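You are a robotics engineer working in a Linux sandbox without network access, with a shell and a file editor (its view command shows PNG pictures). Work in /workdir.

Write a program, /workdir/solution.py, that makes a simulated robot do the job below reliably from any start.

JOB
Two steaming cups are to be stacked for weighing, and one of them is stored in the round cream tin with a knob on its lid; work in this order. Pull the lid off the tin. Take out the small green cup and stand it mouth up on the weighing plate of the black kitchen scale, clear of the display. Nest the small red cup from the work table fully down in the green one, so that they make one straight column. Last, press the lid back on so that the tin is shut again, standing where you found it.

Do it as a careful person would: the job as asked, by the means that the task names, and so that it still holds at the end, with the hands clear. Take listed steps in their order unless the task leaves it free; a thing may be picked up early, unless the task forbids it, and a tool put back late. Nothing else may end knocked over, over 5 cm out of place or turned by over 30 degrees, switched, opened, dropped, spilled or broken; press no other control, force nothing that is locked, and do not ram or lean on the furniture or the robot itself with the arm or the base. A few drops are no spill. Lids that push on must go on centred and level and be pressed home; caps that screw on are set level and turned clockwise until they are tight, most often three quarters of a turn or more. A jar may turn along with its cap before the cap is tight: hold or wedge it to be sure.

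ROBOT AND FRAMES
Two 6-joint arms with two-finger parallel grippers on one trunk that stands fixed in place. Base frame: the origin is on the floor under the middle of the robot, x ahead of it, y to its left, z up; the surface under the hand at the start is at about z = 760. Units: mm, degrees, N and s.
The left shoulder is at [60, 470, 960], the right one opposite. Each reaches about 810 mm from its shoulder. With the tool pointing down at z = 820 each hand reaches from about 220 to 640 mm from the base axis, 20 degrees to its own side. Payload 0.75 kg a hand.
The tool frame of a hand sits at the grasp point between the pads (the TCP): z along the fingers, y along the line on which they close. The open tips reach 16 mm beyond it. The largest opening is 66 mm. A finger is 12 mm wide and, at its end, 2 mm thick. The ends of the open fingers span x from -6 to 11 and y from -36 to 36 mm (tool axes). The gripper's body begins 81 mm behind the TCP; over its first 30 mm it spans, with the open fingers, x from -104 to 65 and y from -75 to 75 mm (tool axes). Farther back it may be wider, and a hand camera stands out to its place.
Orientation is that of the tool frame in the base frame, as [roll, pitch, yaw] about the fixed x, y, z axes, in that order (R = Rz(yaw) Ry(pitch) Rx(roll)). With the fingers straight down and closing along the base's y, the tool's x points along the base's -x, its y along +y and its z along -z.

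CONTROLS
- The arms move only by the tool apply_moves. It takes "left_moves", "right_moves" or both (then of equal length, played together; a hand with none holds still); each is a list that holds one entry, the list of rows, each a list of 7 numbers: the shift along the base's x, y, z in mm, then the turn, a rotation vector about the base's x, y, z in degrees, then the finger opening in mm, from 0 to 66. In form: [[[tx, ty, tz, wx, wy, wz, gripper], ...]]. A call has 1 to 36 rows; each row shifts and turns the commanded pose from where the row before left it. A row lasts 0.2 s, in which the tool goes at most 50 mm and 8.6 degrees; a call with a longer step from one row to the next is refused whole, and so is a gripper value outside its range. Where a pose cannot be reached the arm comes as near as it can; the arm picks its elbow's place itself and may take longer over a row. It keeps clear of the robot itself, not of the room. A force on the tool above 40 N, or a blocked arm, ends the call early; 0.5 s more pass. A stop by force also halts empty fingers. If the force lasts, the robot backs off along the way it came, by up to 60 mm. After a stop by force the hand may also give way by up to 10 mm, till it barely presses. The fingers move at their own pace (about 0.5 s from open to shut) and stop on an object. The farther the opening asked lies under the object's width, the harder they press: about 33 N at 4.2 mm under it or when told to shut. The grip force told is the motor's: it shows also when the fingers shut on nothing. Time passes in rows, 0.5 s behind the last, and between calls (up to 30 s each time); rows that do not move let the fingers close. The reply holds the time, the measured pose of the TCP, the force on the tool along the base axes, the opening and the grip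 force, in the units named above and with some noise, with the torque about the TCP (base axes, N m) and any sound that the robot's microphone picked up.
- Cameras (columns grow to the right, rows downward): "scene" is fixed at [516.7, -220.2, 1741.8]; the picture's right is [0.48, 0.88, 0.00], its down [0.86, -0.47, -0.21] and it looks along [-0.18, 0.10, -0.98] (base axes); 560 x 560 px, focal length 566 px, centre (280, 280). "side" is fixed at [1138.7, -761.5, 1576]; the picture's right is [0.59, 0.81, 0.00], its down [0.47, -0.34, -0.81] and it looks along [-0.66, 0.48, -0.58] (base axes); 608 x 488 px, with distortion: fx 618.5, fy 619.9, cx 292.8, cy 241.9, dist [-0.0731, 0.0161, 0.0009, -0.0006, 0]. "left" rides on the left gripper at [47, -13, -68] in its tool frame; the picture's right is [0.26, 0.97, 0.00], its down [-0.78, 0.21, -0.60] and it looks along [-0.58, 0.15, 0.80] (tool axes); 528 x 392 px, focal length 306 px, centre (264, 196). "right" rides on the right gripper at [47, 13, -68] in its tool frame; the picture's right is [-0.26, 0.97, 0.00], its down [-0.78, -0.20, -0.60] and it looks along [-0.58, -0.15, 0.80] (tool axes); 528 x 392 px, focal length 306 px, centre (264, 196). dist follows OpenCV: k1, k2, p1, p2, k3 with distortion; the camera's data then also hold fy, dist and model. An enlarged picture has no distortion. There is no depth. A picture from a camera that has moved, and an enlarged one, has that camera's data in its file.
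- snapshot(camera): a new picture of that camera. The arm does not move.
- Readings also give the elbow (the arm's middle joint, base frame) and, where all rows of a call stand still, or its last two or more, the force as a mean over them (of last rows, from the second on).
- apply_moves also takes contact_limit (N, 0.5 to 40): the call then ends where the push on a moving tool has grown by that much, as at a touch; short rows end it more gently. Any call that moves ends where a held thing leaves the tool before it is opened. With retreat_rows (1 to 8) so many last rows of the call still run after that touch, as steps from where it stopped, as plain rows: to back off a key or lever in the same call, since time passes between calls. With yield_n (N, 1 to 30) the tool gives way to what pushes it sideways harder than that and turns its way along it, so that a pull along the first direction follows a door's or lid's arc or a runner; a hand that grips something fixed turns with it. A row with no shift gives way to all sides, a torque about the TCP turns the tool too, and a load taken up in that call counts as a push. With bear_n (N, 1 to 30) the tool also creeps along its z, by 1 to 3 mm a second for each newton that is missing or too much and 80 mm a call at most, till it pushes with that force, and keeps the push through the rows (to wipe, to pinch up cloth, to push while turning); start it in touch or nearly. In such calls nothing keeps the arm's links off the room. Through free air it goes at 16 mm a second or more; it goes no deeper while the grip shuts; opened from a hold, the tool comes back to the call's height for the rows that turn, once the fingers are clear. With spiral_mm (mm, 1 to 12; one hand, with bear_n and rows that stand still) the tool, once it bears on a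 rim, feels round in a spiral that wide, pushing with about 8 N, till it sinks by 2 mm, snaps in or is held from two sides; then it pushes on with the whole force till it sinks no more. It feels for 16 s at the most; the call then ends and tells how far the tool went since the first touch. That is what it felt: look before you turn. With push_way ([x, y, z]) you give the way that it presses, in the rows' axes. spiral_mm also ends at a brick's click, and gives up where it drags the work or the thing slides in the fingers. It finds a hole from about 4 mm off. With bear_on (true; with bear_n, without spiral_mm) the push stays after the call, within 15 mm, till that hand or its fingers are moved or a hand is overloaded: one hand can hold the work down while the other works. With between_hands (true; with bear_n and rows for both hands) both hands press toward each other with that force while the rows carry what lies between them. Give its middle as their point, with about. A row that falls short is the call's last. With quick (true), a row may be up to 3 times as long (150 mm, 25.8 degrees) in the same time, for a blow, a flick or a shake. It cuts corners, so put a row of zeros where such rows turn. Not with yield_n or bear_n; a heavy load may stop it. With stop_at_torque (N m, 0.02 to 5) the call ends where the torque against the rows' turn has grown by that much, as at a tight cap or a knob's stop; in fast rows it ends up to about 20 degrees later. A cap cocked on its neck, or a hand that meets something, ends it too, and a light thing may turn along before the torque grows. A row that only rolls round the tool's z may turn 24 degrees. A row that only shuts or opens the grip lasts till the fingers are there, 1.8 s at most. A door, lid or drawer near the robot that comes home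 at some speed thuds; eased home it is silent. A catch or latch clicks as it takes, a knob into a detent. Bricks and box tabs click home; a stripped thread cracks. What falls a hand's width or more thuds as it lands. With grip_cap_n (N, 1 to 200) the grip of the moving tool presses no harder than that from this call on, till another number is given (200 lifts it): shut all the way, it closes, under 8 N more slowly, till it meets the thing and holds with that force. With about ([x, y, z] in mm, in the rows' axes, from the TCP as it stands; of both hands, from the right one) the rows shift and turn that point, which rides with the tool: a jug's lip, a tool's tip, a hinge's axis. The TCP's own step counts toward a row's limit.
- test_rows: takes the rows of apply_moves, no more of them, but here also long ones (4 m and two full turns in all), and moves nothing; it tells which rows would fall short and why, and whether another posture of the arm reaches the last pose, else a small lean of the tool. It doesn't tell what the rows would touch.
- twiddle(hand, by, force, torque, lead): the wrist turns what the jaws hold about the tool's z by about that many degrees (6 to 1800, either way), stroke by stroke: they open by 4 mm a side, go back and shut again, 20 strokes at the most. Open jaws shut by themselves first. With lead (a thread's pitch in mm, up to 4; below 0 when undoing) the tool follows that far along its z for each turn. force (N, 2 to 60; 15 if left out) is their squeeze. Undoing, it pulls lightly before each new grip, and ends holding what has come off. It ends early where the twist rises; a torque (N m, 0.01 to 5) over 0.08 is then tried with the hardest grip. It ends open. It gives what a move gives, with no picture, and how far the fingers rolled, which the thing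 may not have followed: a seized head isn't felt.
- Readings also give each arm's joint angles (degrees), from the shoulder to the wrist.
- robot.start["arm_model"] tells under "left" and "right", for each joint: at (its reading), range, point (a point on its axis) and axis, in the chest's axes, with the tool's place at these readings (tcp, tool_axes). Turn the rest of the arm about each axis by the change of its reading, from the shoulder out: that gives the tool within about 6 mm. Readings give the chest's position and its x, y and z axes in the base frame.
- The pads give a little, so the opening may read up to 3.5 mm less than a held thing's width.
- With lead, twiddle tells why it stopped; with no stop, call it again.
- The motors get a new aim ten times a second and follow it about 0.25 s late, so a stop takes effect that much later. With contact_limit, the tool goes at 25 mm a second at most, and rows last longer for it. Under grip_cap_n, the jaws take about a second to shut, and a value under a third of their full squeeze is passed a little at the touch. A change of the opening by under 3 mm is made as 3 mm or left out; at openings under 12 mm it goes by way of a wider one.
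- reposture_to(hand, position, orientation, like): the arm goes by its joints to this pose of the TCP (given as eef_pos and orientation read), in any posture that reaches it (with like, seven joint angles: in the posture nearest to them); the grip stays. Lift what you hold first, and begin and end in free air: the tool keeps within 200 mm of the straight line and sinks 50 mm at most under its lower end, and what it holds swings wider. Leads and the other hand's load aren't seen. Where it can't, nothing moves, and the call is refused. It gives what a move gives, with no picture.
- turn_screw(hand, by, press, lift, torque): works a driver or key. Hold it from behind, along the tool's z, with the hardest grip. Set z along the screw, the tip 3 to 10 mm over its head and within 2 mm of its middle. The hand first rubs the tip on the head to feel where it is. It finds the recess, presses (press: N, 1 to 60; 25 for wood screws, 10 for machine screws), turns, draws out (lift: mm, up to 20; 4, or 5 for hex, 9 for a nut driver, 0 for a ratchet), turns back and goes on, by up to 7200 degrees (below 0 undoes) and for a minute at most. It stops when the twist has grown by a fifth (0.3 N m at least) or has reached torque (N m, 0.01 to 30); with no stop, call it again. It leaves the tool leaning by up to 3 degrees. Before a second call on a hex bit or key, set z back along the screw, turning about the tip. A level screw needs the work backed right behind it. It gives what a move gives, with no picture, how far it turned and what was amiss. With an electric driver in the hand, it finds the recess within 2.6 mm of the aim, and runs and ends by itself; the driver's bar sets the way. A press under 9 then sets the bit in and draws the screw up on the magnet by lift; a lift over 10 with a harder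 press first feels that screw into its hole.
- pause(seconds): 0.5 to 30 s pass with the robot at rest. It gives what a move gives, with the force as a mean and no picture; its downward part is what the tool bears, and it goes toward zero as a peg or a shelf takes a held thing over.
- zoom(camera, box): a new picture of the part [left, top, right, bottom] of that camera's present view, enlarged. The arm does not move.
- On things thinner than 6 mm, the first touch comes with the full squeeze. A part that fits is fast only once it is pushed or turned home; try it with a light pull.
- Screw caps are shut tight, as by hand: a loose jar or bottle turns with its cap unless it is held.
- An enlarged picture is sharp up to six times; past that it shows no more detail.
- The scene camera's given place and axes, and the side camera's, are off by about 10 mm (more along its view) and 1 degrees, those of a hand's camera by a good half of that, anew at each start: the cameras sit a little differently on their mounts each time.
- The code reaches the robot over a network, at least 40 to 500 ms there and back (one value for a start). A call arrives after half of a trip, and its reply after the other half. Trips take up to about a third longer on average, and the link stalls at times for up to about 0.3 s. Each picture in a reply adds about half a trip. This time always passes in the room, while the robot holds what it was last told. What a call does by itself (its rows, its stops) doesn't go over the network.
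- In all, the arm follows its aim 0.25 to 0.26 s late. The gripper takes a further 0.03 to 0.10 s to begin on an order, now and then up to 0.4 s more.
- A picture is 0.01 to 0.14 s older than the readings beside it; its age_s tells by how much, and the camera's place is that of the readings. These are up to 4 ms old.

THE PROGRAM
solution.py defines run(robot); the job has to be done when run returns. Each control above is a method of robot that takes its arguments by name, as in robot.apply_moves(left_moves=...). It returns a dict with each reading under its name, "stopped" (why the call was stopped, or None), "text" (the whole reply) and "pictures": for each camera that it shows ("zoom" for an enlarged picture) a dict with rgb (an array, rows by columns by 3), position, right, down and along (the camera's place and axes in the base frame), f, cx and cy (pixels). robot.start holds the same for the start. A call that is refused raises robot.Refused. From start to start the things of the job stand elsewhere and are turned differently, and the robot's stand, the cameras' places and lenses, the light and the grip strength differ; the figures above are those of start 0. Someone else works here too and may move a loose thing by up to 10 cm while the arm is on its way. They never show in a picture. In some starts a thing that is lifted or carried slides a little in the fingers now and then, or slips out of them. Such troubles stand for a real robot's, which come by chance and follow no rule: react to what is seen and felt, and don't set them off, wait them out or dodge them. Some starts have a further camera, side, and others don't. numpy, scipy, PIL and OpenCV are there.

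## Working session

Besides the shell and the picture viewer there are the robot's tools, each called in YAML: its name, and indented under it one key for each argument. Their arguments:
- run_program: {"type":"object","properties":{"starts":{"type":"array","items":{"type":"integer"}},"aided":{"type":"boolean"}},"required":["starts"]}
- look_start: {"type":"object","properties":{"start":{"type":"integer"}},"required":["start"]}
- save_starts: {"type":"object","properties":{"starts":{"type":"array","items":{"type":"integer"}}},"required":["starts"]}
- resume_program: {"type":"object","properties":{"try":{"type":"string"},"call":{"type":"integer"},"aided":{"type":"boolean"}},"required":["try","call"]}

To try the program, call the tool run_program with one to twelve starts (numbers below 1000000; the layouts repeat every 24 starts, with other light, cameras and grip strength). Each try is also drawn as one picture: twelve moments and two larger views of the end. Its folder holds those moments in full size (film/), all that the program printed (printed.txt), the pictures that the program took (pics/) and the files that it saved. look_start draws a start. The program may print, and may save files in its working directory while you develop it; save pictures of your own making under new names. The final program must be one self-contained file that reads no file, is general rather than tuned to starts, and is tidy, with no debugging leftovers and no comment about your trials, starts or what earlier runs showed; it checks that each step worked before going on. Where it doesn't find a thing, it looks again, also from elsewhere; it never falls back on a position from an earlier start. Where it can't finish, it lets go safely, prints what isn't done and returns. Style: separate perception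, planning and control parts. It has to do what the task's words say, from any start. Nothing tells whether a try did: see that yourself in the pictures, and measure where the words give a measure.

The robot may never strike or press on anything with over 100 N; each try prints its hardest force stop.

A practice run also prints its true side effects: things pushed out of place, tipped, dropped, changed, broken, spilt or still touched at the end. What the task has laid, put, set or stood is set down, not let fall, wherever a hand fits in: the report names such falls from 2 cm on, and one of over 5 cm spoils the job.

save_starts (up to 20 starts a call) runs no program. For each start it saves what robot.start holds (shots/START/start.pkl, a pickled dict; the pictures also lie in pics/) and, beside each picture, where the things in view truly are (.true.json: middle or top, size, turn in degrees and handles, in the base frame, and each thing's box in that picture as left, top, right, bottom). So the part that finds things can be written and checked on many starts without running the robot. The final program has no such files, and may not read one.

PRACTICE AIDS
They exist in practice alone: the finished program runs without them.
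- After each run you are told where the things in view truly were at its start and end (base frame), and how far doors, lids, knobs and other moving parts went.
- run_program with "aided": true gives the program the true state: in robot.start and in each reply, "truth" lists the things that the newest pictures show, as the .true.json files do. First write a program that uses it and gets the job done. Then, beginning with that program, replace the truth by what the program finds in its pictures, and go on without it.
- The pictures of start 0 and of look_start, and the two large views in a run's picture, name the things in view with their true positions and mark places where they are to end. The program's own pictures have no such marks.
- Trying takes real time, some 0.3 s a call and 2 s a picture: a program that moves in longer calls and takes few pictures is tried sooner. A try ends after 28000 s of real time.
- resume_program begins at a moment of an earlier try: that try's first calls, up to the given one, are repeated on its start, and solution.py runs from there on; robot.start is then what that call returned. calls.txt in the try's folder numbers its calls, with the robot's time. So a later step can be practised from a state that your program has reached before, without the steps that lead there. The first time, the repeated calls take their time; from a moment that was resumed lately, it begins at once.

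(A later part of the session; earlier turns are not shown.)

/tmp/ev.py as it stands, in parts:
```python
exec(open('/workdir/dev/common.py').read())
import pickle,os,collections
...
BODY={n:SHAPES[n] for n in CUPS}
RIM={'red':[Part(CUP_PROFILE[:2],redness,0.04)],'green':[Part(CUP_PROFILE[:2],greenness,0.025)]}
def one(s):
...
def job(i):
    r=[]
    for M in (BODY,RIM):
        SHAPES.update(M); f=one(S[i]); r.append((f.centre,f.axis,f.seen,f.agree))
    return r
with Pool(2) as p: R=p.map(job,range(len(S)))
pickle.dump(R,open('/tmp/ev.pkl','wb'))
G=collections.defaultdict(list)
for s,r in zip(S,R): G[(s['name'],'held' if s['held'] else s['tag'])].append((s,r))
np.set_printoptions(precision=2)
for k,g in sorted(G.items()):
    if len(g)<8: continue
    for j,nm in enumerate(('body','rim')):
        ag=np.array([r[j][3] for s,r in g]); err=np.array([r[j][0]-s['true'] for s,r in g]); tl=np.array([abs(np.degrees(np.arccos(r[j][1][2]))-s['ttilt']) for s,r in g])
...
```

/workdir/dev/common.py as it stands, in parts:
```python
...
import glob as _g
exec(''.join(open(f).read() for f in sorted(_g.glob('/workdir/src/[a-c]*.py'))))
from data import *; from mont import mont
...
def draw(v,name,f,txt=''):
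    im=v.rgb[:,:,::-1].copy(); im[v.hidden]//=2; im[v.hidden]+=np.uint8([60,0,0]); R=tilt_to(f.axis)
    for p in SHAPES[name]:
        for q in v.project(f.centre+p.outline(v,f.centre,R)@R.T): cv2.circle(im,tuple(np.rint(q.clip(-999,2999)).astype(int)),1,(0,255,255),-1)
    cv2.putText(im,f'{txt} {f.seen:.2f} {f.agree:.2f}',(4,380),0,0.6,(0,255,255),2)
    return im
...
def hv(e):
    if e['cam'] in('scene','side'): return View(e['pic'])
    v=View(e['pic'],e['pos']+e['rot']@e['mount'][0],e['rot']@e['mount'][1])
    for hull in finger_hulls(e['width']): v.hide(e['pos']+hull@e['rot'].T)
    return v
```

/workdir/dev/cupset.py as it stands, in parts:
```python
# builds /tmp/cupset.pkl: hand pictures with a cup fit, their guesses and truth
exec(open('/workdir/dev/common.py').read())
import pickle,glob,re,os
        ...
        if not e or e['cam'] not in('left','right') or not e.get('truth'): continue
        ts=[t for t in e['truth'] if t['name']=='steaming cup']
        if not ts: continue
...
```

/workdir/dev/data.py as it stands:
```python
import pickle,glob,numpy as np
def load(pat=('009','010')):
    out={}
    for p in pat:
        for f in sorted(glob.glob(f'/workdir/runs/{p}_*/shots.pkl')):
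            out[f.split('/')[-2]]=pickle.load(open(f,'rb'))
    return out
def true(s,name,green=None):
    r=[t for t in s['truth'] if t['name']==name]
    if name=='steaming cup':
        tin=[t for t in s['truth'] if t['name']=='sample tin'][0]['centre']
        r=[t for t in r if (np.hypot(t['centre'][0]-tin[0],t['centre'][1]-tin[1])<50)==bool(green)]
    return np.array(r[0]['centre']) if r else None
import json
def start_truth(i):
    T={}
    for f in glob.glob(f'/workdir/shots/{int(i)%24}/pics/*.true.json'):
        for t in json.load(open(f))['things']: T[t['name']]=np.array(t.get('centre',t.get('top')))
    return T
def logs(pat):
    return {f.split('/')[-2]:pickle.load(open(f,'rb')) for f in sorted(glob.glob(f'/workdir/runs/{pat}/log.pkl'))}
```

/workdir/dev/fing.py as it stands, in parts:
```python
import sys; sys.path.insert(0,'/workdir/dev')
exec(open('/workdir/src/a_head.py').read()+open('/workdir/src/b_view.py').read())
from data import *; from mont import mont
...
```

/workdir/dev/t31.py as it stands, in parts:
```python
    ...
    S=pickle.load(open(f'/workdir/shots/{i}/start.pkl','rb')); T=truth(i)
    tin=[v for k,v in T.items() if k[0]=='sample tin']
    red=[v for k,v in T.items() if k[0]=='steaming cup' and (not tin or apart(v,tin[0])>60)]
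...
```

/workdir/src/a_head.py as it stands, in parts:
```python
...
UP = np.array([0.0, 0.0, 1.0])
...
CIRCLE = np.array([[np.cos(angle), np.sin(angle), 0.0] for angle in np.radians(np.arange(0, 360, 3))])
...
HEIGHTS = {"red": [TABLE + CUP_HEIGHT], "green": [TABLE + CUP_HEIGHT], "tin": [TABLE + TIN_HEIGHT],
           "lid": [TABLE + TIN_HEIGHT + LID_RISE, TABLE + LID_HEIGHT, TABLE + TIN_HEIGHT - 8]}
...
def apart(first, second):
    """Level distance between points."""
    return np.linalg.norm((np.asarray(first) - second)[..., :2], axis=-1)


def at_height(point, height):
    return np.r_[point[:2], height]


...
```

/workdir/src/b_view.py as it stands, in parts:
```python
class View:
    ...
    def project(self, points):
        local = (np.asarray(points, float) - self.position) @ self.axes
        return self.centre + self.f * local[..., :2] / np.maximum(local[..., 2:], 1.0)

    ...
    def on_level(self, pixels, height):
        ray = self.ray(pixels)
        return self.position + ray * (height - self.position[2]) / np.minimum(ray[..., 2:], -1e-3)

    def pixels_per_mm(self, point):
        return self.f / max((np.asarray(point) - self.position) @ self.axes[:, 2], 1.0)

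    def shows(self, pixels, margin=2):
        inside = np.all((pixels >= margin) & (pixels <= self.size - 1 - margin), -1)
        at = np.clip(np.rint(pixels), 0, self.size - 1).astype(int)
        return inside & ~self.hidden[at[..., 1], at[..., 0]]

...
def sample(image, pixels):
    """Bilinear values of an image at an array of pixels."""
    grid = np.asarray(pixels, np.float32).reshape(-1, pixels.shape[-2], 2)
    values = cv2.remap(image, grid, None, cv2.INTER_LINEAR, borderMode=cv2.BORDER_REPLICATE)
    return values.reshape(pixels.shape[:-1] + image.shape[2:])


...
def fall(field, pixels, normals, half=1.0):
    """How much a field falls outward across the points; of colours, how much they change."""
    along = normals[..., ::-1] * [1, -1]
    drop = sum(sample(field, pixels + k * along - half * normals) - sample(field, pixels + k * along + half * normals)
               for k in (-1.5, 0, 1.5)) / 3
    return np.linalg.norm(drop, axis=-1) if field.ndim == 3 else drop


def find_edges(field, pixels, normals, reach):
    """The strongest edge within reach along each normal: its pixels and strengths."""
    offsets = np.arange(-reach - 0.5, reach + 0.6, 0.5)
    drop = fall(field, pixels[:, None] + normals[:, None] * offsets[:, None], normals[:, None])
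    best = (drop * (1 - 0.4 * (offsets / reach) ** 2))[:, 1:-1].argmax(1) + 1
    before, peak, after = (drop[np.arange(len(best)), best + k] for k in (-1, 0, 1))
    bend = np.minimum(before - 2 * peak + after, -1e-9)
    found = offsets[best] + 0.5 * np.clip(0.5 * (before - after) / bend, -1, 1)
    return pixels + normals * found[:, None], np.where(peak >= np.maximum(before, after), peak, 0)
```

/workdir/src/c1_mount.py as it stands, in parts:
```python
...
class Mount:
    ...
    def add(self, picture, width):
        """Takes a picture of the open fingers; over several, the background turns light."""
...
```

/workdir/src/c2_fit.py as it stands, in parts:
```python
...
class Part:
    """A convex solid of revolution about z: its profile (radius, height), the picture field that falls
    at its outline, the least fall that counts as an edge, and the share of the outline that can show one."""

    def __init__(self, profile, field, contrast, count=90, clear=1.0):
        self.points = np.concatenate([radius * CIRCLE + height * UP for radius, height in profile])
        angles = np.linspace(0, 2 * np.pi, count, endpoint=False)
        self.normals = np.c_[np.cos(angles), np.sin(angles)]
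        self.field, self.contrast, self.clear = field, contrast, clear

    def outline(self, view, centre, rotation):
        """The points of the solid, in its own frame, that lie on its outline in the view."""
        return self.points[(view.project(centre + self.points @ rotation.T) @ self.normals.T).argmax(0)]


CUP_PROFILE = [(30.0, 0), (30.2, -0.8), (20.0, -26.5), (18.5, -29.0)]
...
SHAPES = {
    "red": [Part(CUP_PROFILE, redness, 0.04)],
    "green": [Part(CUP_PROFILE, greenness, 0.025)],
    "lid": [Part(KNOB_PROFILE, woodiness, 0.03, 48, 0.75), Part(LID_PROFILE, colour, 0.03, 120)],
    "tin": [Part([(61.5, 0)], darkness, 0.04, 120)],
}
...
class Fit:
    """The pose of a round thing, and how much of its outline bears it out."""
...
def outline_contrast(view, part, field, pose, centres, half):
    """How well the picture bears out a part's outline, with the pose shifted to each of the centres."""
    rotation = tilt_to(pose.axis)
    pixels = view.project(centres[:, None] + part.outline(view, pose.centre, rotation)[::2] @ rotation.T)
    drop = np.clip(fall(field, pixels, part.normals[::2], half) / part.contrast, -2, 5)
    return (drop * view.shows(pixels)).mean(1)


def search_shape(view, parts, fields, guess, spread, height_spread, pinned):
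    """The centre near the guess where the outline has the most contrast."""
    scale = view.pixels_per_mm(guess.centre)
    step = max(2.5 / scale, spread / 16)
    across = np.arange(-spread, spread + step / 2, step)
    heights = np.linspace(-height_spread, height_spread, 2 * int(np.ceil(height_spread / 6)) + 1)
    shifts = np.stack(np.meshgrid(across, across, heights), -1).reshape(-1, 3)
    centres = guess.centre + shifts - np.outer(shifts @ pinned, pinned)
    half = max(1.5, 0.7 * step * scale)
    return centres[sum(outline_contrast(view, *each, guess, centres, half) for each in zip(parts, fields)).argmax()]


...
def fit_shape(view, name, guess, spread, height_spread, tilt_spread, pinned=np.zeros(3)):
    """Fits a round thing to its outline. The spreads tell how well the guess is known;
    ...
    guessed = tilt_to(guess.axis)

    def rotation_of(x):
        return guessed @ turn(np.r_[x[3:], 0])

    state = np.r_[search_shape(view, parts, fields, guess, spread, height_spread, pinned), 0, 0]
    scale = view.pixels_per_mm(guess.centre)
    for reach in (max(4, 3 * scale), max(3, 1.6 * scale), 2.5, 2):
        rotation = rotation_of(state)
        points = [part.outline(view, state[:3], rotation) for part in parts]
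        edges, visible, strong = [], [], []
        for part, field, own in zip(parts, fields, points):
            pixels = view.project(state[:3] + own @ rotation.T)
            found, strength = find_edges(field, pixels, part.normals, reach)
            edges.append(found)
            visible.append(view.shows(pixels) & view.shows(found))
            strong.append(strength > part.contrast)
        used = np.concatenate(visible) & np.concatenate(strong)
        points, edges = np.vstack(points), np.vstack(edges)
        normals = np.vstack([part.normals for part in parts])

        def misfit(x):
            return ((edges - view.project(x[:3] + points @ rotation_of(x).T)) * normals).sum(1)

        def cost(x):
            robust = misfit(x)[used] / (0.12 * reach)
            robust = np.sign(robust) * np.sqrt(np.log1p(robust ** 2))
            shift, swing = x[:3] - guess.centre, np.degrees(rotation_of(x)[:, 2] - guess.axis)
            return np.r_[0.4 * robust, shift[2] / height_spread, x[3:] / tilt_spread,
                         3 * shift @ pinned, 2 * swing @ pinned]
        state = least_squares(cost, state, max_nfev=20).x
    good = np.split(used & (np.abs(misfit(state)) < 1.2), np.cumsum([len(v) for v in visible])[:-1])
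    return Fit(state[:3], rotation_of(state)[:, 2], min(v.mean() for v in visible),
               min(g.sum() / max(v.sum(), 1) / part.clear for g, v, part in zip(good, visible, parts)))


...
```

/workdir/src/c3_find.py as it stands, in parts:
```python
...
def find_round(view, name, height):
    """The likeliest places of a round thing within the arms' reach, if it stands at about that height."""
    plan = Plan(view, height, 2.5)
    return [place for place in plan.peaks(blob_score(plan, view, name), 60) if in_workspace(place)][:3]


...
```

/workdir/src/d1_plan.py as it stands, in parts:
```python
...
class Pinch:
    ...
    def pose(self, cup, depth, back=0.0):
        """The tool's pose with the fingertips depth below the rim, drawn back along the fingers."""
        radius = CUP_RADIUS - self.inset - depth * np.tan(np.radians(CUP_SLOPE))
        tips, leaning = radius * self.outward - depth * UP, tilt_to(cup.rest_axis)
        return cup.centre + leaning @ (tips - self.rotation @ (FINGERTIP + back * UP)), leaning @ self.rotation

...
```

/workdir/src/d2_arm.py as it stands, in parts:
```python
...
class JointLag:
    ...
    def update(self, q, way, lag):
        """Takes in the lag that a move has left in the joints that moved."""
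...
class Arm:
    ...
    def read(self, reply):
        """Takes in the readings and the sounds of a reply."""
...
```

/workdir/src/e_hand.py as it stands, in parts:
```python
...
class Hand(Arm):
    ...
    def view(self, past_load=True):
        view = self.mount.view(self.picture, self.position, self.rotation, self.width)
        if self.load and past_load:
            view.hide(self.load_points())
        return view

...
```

View /workdir/view/a.png

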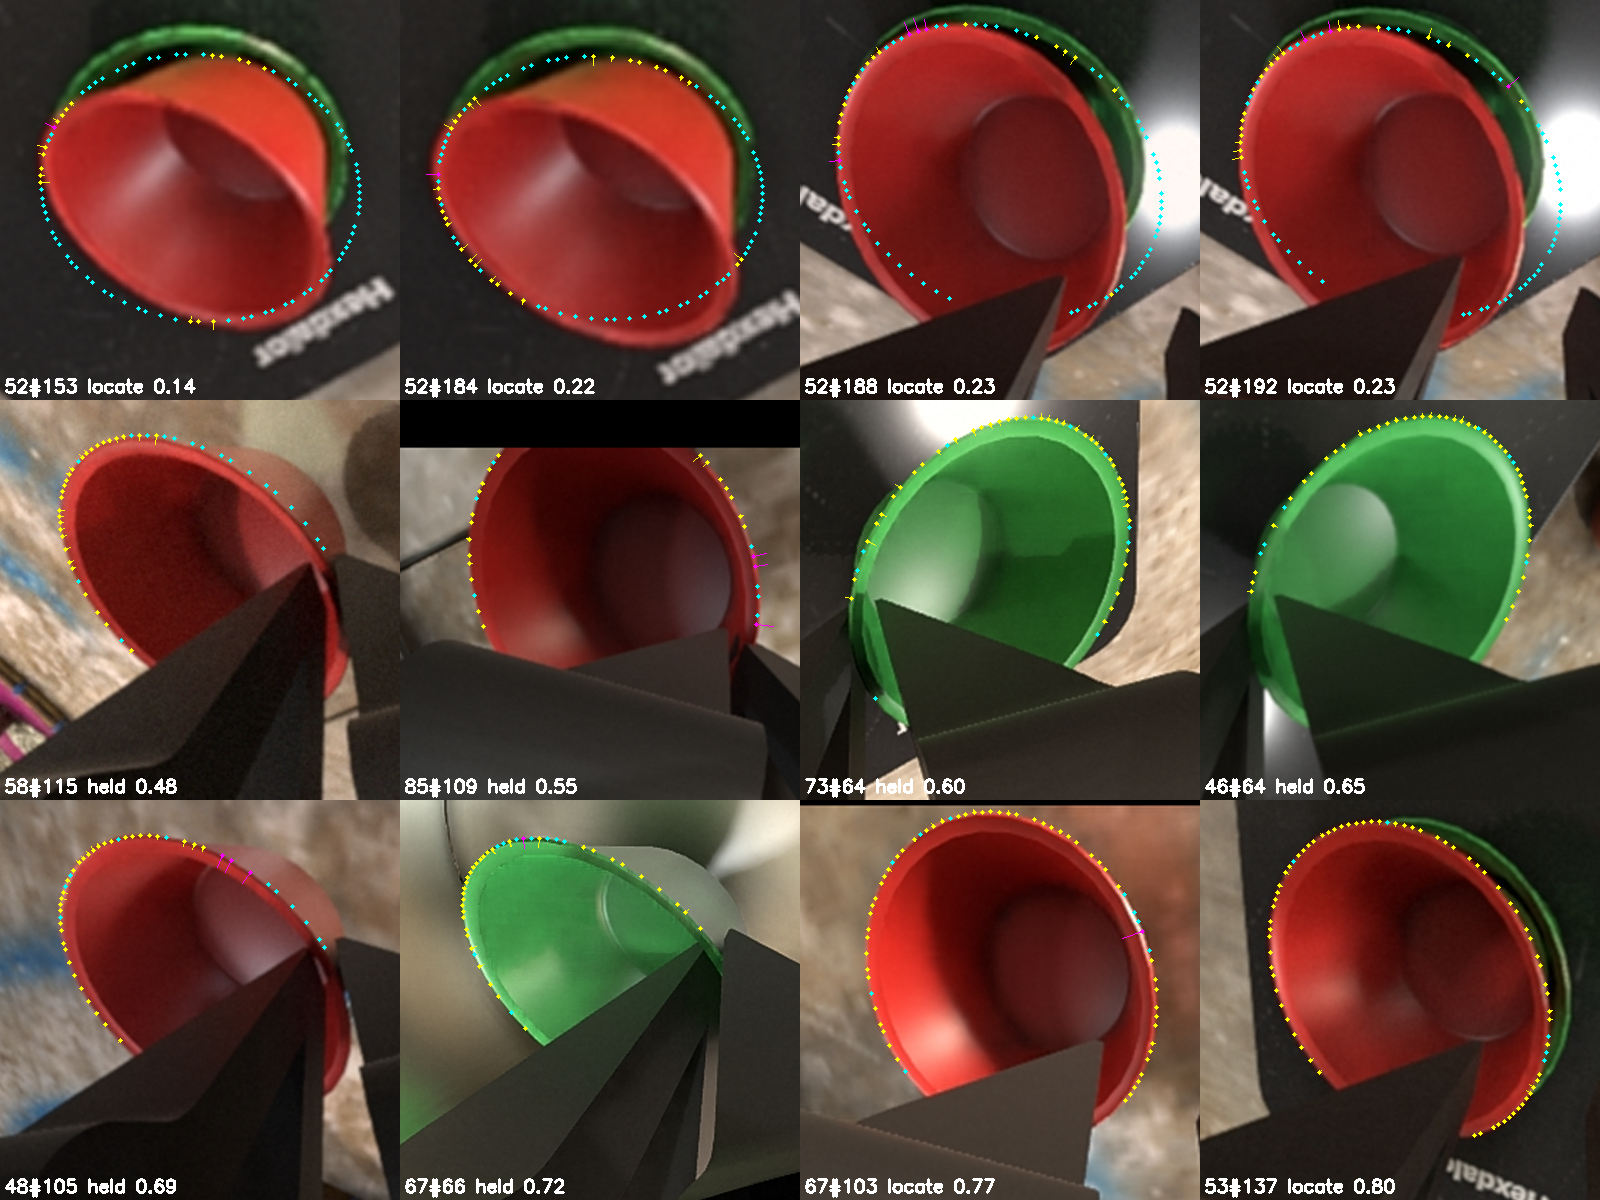

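```bash
cd /workdir && mkdir -p dev/old && cp src/*.py dev/old/ && grep -n "outline(\|outline_contrast\|\.points" src/*.py | cut -c1-170 && python - <<'EOF'
def sub(p,a,b):
    s=open(p).read(); assert s.count(a)==1,(p,a,s.count(a)); open(p,'w').write(s.replace(a,b))
sub('src/b_view.py','''    best = (drop * (1 - 0.4 * (offsets / reach) ** 2))[:, 1:-1].argmax(1) + 1
    before, peak, after = (drop[np.arange(len(best)), best + k] for k in (-1, 0, 1))
''','''    peaks = drop * (drop == ndimage.maximum_filter1d(drop, 3))
    best = (peaks * (1 - 0.4 * (offsets / reach) ** 2))[:, 1:-1].argmax(1) + 1
    before, peak, after = (drop[np.arange(len(best)), best + k] for k in (-1, 0, 1))
''')
sub('src/c2_fit.py','''    """A convex solid of revolution about z: its profile (radius, height), the picture field that falls
    at its outline, the least fall that counts as an edge, and the share of the outline that can show one."""

    def __init__(self, profile, field, contrast, count=90, clear=1.0):
''','''    """A convex solid of revolution about z: its profile (radius, height), the picture field that falls
    at its outline, the least fall that counts as an edge, and the share of the outline that can show one.
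    Of a cup, the first lip entries of the profile make up the rim."""

    def __init__(self, profile, field, contrast, count=90, clear=1.0, lip=0):
''')
sub('src/c2_fit.py','''        self.field, self.contrast, self.clear = field, contrast, clear

    def outline(self, view, centre, rotation):
        """The points of the solid, in its own frame, that lie on its outline in the view."""
        return self.points[(view.project(centre + self.points @ rotation.T) @ self.normals.T).argmax(0)]
''','''        self.field, self.contrast, self.clear, self.lip = field, contrast, clear, lip

    def outlines(self, view, centre, rotation):
        """The points of the solid, in its own frame, that lie on its outline in the view. Where a cup's
        mouth shows, those of its rim alone come first, since the outer wall is often lost in shade."""
        extents = view.project(centre + self.points @ rotation.T) @ self.normals.T
        mouth_shows = self.lip and (view.position - centre) @ rotation[:, 2] > 0
        counts = [self.lip * len(CIRCLE), None] if mouth_shows else [None]
        return self.points[np.array([extents[:count].argmax(0) for count in counts])]

    def match(self, view, field, centre, rotation, reach):
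        """Pairs outline points with edges: the points, the edges, and which are in view and which distinct."""
        points = self.outlines(view, centre, rotation)
        pixels = view.project(centre + points @ rotation.T)
        edges, strength = map(np.array, zip(*(find_edges(field, each, self.normals, reach) for each in pixels)))
        visible = view.shows(pixels) & view.shows(edges)
        distinct = visible & (strength > self.contrast)
        first = (distinct.argmax(0), np.arange(len(self.normals)))
        return points[first], edges[first], visible[first], distinct[first]
''')
sub('src/c2_fit.py','Part(CUP_PROFILE, redness, 0.04)','Part(CUP_PROFILE, redness, 0.04, lip=2)')
sub('src/c2_fit.py','Part(CUP_PROFILE, greenness, 0.025)','Part(CUP_PROFILE, greenness, 0.025, lip=2)')
sub('src/c2_fit.py','''    pixels = view.project(centres[:, None] + part.outline(view, pose.centre, rotation)[::2] @ rotation.T)
    drop = np.clip(fall(field, pixels, part.normals[::2], half) / part.contrast, -2, 5)
    return (drop * view.shows(pixels)).mean(1)
''','''    pixels = view.project(centres[:, None, None] + part.outlines(view, pose.centre, rotation)[:, ::2] @ rotation.T)
    drop = np.clip(fall(field, pixels, part.normals[::2], half) / part.contrast, -2, 5)
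    return (drop * view.shows(pixels)).max(1).mean(1)
''')
sub('src/c2_fit.py','''        rotation = rotation_of(state)
        points = [part.outline(view, state[:3], rotation) for part in parts]
        edges, visible, strong = [], [], []
        for part, field, own in zip(parts, fields, points):
            pixels = view.project(state[:3] + own @ rotation.T)
            found, strength = find_edges(field, pixels, part.normals, reach)
            edges.append(found)
            visible.append(view.shows(pixels) & view.shows(found))
            strong.append(strength > part.contrast)
        used = np.concatenate(visible) & np.concatenate(strong)
        points, edges = np.vstack(points), np.vstack(edges)
        normals = np.vstack([part.normals for part in parts])
''','''        matches = [part.match(view, field, state[:3], rotation_of(state), reach) for part, field in zip(parts, fields)]
        points, edges, visible, used = map(np.concatenate, zip(*matches))
''')
sub('src/c2_fit.py','''    scale = view.pixels_per_mm(guess.centre)
    for reach in''','''    scale, normals = view.pixels_per_mm(guess.centre), np.vstack([part.normals for part in parts])
    for reach in''')
sub('src/c2_fit.py','''    good = np.split(used & (np.abs(misfit(state)) < 1.2), np.cumsum([len(v) for v in visible])[:-1])
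    return''','''    ends = np.cumsum([len(part.normals) for part in parts])[:-1]
    good, visible = np.split(used & (np.abs(misfit(state)) < 1.2), ends), np.split(visible, ends)
    return''')
sub('dev/common.py','p.outline(v,f.centre,R)@R.T','p.outlines(v,f.centre,R).reshape(-1,3)@R.T')
s=open('/tmp/ev.py').read()
s=s.replace("for M in (BODY,RIM):\n        SHAPES.update(M); f","for M in (BODY,):\n        f").replace("enumerate(('body','rim'))","enumerate(('new',))").replace('/tmp/ev.pkl','/tmp/ev_new.pkl').replace("for s,r in zip(S,R): G","for s,r in zip(S,R):\n  if s['held'] or s['tilt']<10: G")
open('/tmp/ev_new.py','w').write(s)
EOF
time timeout 570 python /tmp/ev_new.py
```

```text
src/c1_mount.py:43:        def outline(change):
src/c1_mount.py:50:        normals = outline(np.zeros(6))[1]
src/c1_mount.py:54:            found, strength = find_edges(dark, *outline(change), reach)
src/c1_mount.py:58:                pixels, normals = outline(x)
src/c2_fit.py:41:        self.points = np.concatenate([radius * CIRCLE + height * UP for radius, height in profile])
src/c2_fit.py:46:    def outline(self, view, centre, rotation):
src/c2_fit.py:48:        return self.points[(view.project(centre + self.points @ rotation.T) @ self.normals.T).argmax(0)]
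src/c2_fit.py:66:    return centre + SHAPES[name][-1].points @ tilt_to(axis).T
src/c2_fit.py:85:def outline_contrast(view, part, field, pose, centres, half):
src/c2_fit.py:88:    pixels = view.project(centres[:, None] + part.outline(view, pose.centre, rotation)[::2] @ rotation.T)
src/c2_fit.py:102:    return centres[sum(outline_contrast(view, *each, guess, centres, half) for each in zip(parts, fields)).argmax()]
src/c2_fit.py:114:            scores = outline_contrast(view, part, field, Fit(place, axis), centres, 2.5 * view.pixels_per_mm(place))
src/c2_fit.py:133:        points = [part.outline(view, state[:3], rotation) for part in parts]
src/c3_find.py:8:        self.points = np.dstack([x, y, np.full(x.shape, height)]).astype(float)
src/c3_find.py:9:        self.pixels = view.project(self.points)
src/c3_find.py:28:        return self.points[best][np.argsort(-score[best])]
src/c3_find.py:76:def box_outline(half, corner, spacing):
src/c3_find.py:93:        body, off_body = box_outline(SCALE_HALF, 18, 9)
src/c3_find.py:95:        display, off_display = box_outline(DISPLAY_HALF, 3, 5)
src/c3_find.py:139:    return [(place, yaws[scores[:, apart(plan.points, place) == 0].argmax()]) for place in places]
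src/c3_find.py:166:    beside = np.any([apart(plan.points, place) < 140 for place in landmarks], 0)
src/c3_find.py:170:    return plan.points[::3, ::3][free], room[::3, ::3][free]
src/d1_plan.py:11:        self.points = np.array(model["point"])[self.joints] + chest
src/d1_plan.py:15:        self.shoulder = self.points[1]
src/d1_plan.py:20:        for axis, point, angle in zip(self.axes, self.points, q - self.zero):
('green', 'held') 94 new agree [0.77 0.87 0.96 0.98] xy 6.37 z -1.41±2.22 tilt 1.22
('green', 'locate') 153 new agree [0.96 1.   1.   1.  ] xy 5.12 z 0.22±2.36 tilt 1.50
('green', 'locate_tin') 132 new agree [0.92 0.97 1.   1.  ] xy 4.25 z -0.88±1.21 tilt 0.73
('green', 'lower_into_green') 102 new agree [0.84 0.97 1.   1.  ] xy 4.62 z 0.85±1.90 tilt 1.38
('red', 'held') 159 new agree [0.79 0.86 0.94 0.96] xy 4.61 z -0.92±2.01 tilt 1.13
('red', 'locate') 294 new agree [0.81 0.96 1.   1.  ] xy 5.16 z 0.23±2.22 tilt 1.44
('red', 'lower_into_green') 46 new agree [0.95 0.98 1.   1.  ] xy 4.51 z 0.46±2.00 tilt 1.12
real	0m37.112s
user	1m8.157s
sys	0m2.819s
```

```bash
cd /workdir && cat > dev/allset.py <<'EOF'
# /tmp/allset.pkl: hand pictures with truth; accepted fits of lid and tin
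exec(open('/workdir/dev/common.py').read())
import pickle,glob,re,os,random
random.seed(1); P=[];N=[]
for d in sorted(glob.glob('/workdir/runs/0*')):
    if int(os.path.basename(d)[:3])<32 or not os.path.exists(d+'/log.pkl'): continue
    L={e['n']:e for e in pickle.load(open(d+'/log.pkl','rb')) if e['cam'] in('left','right') and e.get('truth')}
    for e in L.values(): e['truth']=[dict(name=t['name'],centre=np.array(t['centre']),tilt=t.get('tilt',0) or 0) for t in e['truth'] if 'centre' in t]; e['run']=os.path.basename(d)
    tag='';best={}
    for l in open(d+'/dbg.txt'):
        m=re.match(r' #\d+ t=\d+ (\w+)',l)
        if m: tag=m.group(1)
        m=re.match(r'\s+fit #(\d+) (lid|tin) \[(.*?)\] d \[(.*?)\] ax \[(.*?)\] /(\d+) (\S+) (\S+)',l)
        if m:
            k=(int(m.group(1)),m.group(2)); c=np.array(m.group(3).split(),float); ag=float(m.group(8))
            if k not in best or ag>best[k]['agree']: best[k]=dict(centre=c,agree=ag,tag=tag,tilt=int(m.group(6)),seen=float(m.group(7)))
    for (n,name),b in best.items():
        e=L.get(n)
        if not e or n>300: continue
        ts=[t for t in e['truth'] if t['name']=={'lid':'lid','tin':'sample tin'}[name]]
        if ts and apart(ts[0]['centre'],b['centre'])<20 and (ts[0]['tilt']<5 or e['load']): P.append(dict(b,e=e,name=name,true=ts[0]['centre']+UP*(17 if name=='lid' else 40),ttilt=ts[0]['tilt'],held=bool(e['load'] and e['load'][0]==name)))
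    es=[e for e in L.values() if not e['load'] and e['width']>60 and e['n']<300]
    N+=random.sample(es,min(4,len(es)))
random.shuffle(P)
print(len(P),len(N)); pickle.dump((P[:600],N),open('/tmp/allset.pkl','wb'))
EOF
python dev/allset.py; cat > /tmp/ev3.py <<'EOF'
import sys
src=open('/workdir/dev/common.py').read()
if sys.argv[1]=='old': src=src.replace('/workdir/src/','/workdir/dev/old/')
exec(src)
import pickle,os,collections
from multiprocessing import Pool
cv2.setNumThreads(1)
P,N=pickle.load(open('/tmp/allset.pkl','rb'))
def pos(i):
    s=P[i]; e=s['e']; v=hv(e); name=s['name']
    if s['held']:
        g=Fit(e['pos']+e['rot']@e['load'][1],e['rot']@e['load'][2])
        near,wide=(fit_shape(v,name,g,k,k,k) for k in (4,14))
        f=wide if wide.agree>near.agree+0.1 else near
    else:
        f=fit_shape(v,name,Fit(s['centre']+[2,-2,1]),9,8,3.5)
        if f.agree<0.8: f=max((f,fit_shape(v,name,f,4,8,3.5)),key=lambda f:f.agree)
    return f.centre,f.tilt,f.seen,f.agree
def neg(i):
    e=N[i]; v=hv(e); rng=np.random.default_rng(i); out=[]
    for name in ('red','green','lid','tin'):
        own=[t['centre'] for t in e['truth'] if t['name']=={'lid':'lid','tin':'sample tin'}.get(name,'steaming cup')]
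        others=[t['centre'] for t in e['truth'] if all(apart(t['centre'],o)>45 for o in own) and v.shows(v.project(t['centre']))]
        rng.shuffle(others)
        gs=[at_height(o,HEIGHTS[name][0]) for o in others[:2]]+[v.on_level(rng.uniform([120,40],[400,250]),h) for h in HEIGHTS[name][:2]]+[p for h in HEIGHTS[name][:2] for p in find_round(v,name,h)]
        if name=='tin': gs+=[at_height(t['centre'],840) for t in e['truth'] if t['name']=='steaming cup']
        for g in gs:
            if any(apart(g,o)<60 for o in own) or np.linalg.norm(g-v.position)>600: continue
            f=fit_shape(v,name,Fit(g),25,12,4.5)
            if f.agree>0.3: f=max((f,fit_shape(v,name,f,4,8,4.5)),key=lambda f:f.agree)
            if all(apart(f.centre,o)>35 for o in own): out.append((name,f.agree,f.seen,i,f.centre,f.axis))
    return out
with Pool(2) as p: R=p.map(pos,range(len(P))); Q=sum(p.map(neg,range(len(N))),[])
pickle.dump((R,Q),open(f'/tmp/ev3_{sys.argv[1]}.pkl','wb'))
G=collections.defaultdict(list)
for s,r in zip(P,R): G[(s['name'],'held' if s['held'] else s['tag'])].append((s,r))
np.set_printoptions(precision=2)
for k,g in sorted(G.items()):
    err=np.array([r[0]-s['true'] for s,r in g]); tl=np.array([abs(r[1]-s['ttilt']) for s,r in g])
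    print(k,len(g),'agree',np.percentile([r[3] for s,r in g],[0,5,25,50]),'seen',np.percentile([r[2] for s,r in g],[0,5,50]),'xy %.2f z %.2f±%.2f tilt %.2f'%(np.sqrt((err[:,:2]**2).sum(1).mean()),err[:,2].mean(),err[:,2].std(),np.sqrt((tl**2).mean())))
for name in ('red','green','lid','tin'):
    q=sorted([x for x in Q if x[0]==name and x[2]>0.15],key=lambda x:-x[1])
    print('neg',name,len(q),np.percentile([x[1] for x in q],[50,90,99]),[('%.2f'%x[1],'%.2f'%x[2],x[3]) for x in q[:8]])
EOF
time timeout 280 python /tmp/ev3.py old; time timeout 280 python /tmp/ev3.py new
```

```text
1042 204
('lid', 'held') 115 agree [0.54 0.65 0.72 0.78] seen [0.2  0.24 0.35] xy 3.73 z -0.32±1.49 tilt 0.50
('lid', 'locate') 184 agree [0.36 0.62 0.74 0.79] seen [0.47 0.79 1.  ] xy 5.80 z -0.60±2.26 tilt 1.30
('lid', 'take_lid') 182 agree [0.67 0.73 0.79 0.83] seen [0.23 0.28 0.44] xy 3.06 z -0.13±0.89 tilt 0.24
('tin', 'locate') 63 agree [0.82 0.89 0.91 0.93] seen [0.83 0.86 0.97] xy 4.14 z -0.90±1.24 tilt 0.99
('tin', 'locate_tin') 56 agree [0.85 0.87 0.89 0.92] seen [0.6  0.62 0.72] xy 4.11 z -0.22±1.27 tilt 0.97
neg red 428 [0.05 0.21 0.6 ] [('0.65', '0.54', 43), ('0.64', '1.00', 111), ('0.64', '1.00', 111), ('0.60', '0.53', 131), ('0.60', '1.00', 109), ('0.60', '1.00', 109), ('0.54', '1.00', 100), ('0.54', '1.00', 110)]
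neg green 426 [0.   0.12 0.33] [('0.52', '1.00', 97), ('0.44', '0.46', 137), ('0.39', '1.00', 125), ('0.35', '0.34', 39), ('0.33', '1.00', 97), ('0.32', '0.93', 63), ('0.30', '0.44', 129), ('0.28', '0.32', 64)]
neg lid 575 [0.11 0.23 0.33] [('0.44', '0.54', 49), ('0.44', '0.21', 123), ('0.44', '0.53', 131), ('0.42', '0.46', 194), ('0.38', '0.50', 175), ('0.35', '0.50', 95), ('0.33', '0.94', 131), ('0.32', '0.47', 27)]
neg tin 1039 [0.17 0.35 0.71] [('0.89', '0.46', 120), ('0.80', '0.42', 101), ('0.80', '0.45', 193), ('0.79', '0.57', 39), ('0.77', '0.18', 139), ('0.76', '0.42', 154), ('0.75', '0.17', 165), ('0.75', '0.49', 202)]
('lid', 'held') 115 agree [0.59 0.85 0.93 0.97] seen [0.2  0.25 0.35] xy 3.74 z -0.33±1.52 tilt 0.52
('lid', 'locate') 184 agree [0.59 0.79 0.87 0.95] seen [0.47 0.79 1.  ] xy 5.80 z -0.66±2.28 tilt 1.32
('lid', 'take_lid') 182 agree [0.86 0.91 0.96 0.98] seen [0.23 0.28 0.44] xy 3.06 z -0.13±0.89 tilt 0.24
('tin', 'locate') 63 agree [0.96 0.98 0.99 1.  ] seen [0.83 0.86 0.97] xy 4.14 z -0.90±1.23 tilt 1.01
('tin', 'locate_tin') 56 agree [0.96 0.99 1.   1.  ] seen [0.6  0.62 0.72] xy 4.12 z -0.22±1.27 tilt 0.97
neg red 425 [0.09 0.44 1.  ] [('1.00', '0.52', 43), ('1.00', '1.00', 99), ('1.00', '1.00', 100), ('1.00', '1.00', 100), ('1.00', '1.00', 101), ('1.00', '1.00', 101), ('1.00', '0.99', 102), ('1.00', '0.99', 102)]
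neg green 425 [0.   0.17 0.54] [('0.95', '0.49', 131), ('0.87', '1.00', 63), ('0.81', '1.00', 125), ('0.72', '1.00', 97), ('0.56', '1.00', 133), ('0.51', '1.00', 190), ('0.50', '0.27', 64), ('0.46', '0.46', 137)]
neg lid 576 [0.17 0.41 0.58] [('0.68', '0.49', 175), ('0.65', '0.48', 95), ('0.62', '0.46', 91), ('0.60', '0.46', 194), ('0.59', '0.18', 123), ('0.58', '1.00', 179), ('0.58', '0.49', 49), ('0.58', '0.55', 49)]
neg tin 1039 [0.27 0.52 0.86] [('1.00', '0.18', 139), ('0.95', '0.17', 167), ('0.94', '0.45', 120), ('0.94', '0.42', 154), ('0.93', '0.48', 120), ('0.91', '0.57', 39), ('0.89', '0.46', 96), ('0.88', '0.42', 101)]
real	2m30.076s
user	4m42.787s
sys	0m8.834s

real	2m59.885s
user	5m31.541s
sys	0m10.853s
```

```bash
cd /workdir && cat > /tmp/ev4.py <<'EOF'
exec(open('/workdir/dev/common.py').read())
import pickle
P,N=pickle.load(open('/tmp/allset.pkl','rb')); R,Q=pickle.load(open('/tmp/ev3_new.pkl','rb'))
ims=[]
for name,cnt in (('red',8),('green',4),('lid',3),('tin',9)):
    q=sorted([x for x in Q if x[0]==name and x[2]>0.15],key=lambda x:-x[1]); seen=set(); k=0
    print(name,[('%.2f'%x[1],x[3],int(x[4][2])) for x in q if x[1]>0.55])
    for x in q:
        if N[x[3]]['run'] in seen: continue
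        seen.add(N[x[3]]['run']); k+=1
        ims.append(cv2.resize(draw(hv(N[x[3]]),name,Fit(x[4],x[5],x[2],x[1]),f"{name} {x[3]} z{x[4][2]:.0f}"),None,fx=0.75,fy=0.75,interpolation=cv2.INTER_AREA))
        if k==cnt: break
cv2.imwrite('/workdir/view/a.png',np.vstack([np.hstack(ims[i:i+4]) for i in range(0,24,4)]))
EOF
python /tmp/ev4.py
```

```text
red [('1.00', 43, 801), ('1.00', 99, 807), ('1.00', 100, 826), ('1.00', 100, 826), ('1.00', 101, 823), ('1.00', 101, 823), ('1.00', 102, 818), ('1.00', 102, 818), ('1.00', 104, 816), ('1.00', 104, 816), ('1.00', 104, 816), ('1.00', 107, 819), ('1.00', 108, 817), ('1.00', 108, 817), ('1.00', 108, 817), ('1.00', 111, 820), ('1.00', 111, 820), ('1.00', 114, 824), ('1.00', 114, 824), ('1.00', 115, 818), ('1.00', 115, 818), ('1.00', 118, 818), ('1.00', 118, 818), ('1.00', 144, 810), ('0.91', 49, 766), ('0.89', 8, 784), ('0.87', 131, 789), ('0.78', 110, 805), ('0.76', 103, 806), ('0.76', 109, 806), ('0.76', 109, 806), ('0.74', 100, 812), ('0.73', 117, 806), ('0.73', 117, 806), ('0.72', 115, 804), ('0.59', 137, 785), ('0.56', 119, 795), ('0.56', 119, 795), ('0.56', 133, 774)]
green [('0.95', 131, 790), ('0.87', 63, 794), ('0.81', 125, 836), ('0.72', 97, 797), ('0.56', 133, 770)]
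lid [('0.68', 175, 801), ('0.65', 95, 856), ('0.62', 91, 866), ('0.60', 194, 849), ('0.59', 123, 880), ('0.58', 179, 851), ('0.58', 49, 860), ('0.58', 49, 790), ('0.57', 166, 848), ('0.56', 101, 876)]
tin [('1.00', 139, 840), ('0.95', 167, 842), ('0.94', 120, 842), ('0.94', 154, 834), ('0.93', 120, 838), ('0.91', 39, 845), ('0.89', 96, 836), ('0.88', 101, 837), ('0.88', 74, 833), ('0.86', 132, 837), ('0.86', 54, 836), ('0.85', 4, 825), ('0.85', 193, 837), ('0.85', 202, 837), ('0.83', 25, 844), ('0.83', 193, 836), ('0.77', 24, 833), ('0.77', 24, 833), ('0.77', 73, 837), ('0.77', 26, 836), ('0.77', 190, 860), ('0.76', 143, 840), ('0.76', 190, 845), ('0.76', 175, 846), ('0.75', 192, 838), ('0.75', 133, 853), ('0.72', 182, 839), ('0.72', 131, 840), ('0.72', 198, 840), ('0.70', 27, 839), ('0.70', 77, 839), ('0.69', 24, 839), ('0.69', 133, 844), ('0.68', 148, 838), ('0.68', 131, 839), ('0.68', 163, 844), ('0.66', 54, 843), ('0.66', 67, 823), ('0.65', 176, 840), ('0.65', 133, 843), ('0.65', 155, 838), ('0.65', 157, 839), ('0.64', 133, 836), ('0.64', 52, 838), ('0.63', 122, 834), ('0.62', 25, 840), ('0.62', 166, 837), ('0.62', 133, 843), ('0.62', 70, 842), ('0.61', 25, 840), ('0.61', 25, 840), ('0.61', 36, 822), ('0.61', 126, 837), ('0.61', 126, 837), ('0.60', 87, 838), ('0.60', 27, 841), ('0.60', 27, 841), ('0.60', 14, 819), ('0.59', 125, 835), ('0.59', 6, 847), ('0.59', 61, 838), ('0.59', 160, 844), ('0.59', 2, 843), ('0.58', 43, 839), ('0.58', 68, 828), ('0.58', 134, 838), ('0.58', 147, 815), ('0.57', 49, 847), ('0.57', 191, 845), ('0.57', 191, 845), ('0.57', 150, 838), ('0.57', 151, 827), ('0.57', 129, 838), ('0.56', 25, 837), ('0.56', 60, 823), ('0.56', 140, 839), ('0.56', 166, 840), ('0.56', 166, 840), ('0.56', 136, 829), ('0.56', 141, 846), ('0.56', 131, 837)]
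```

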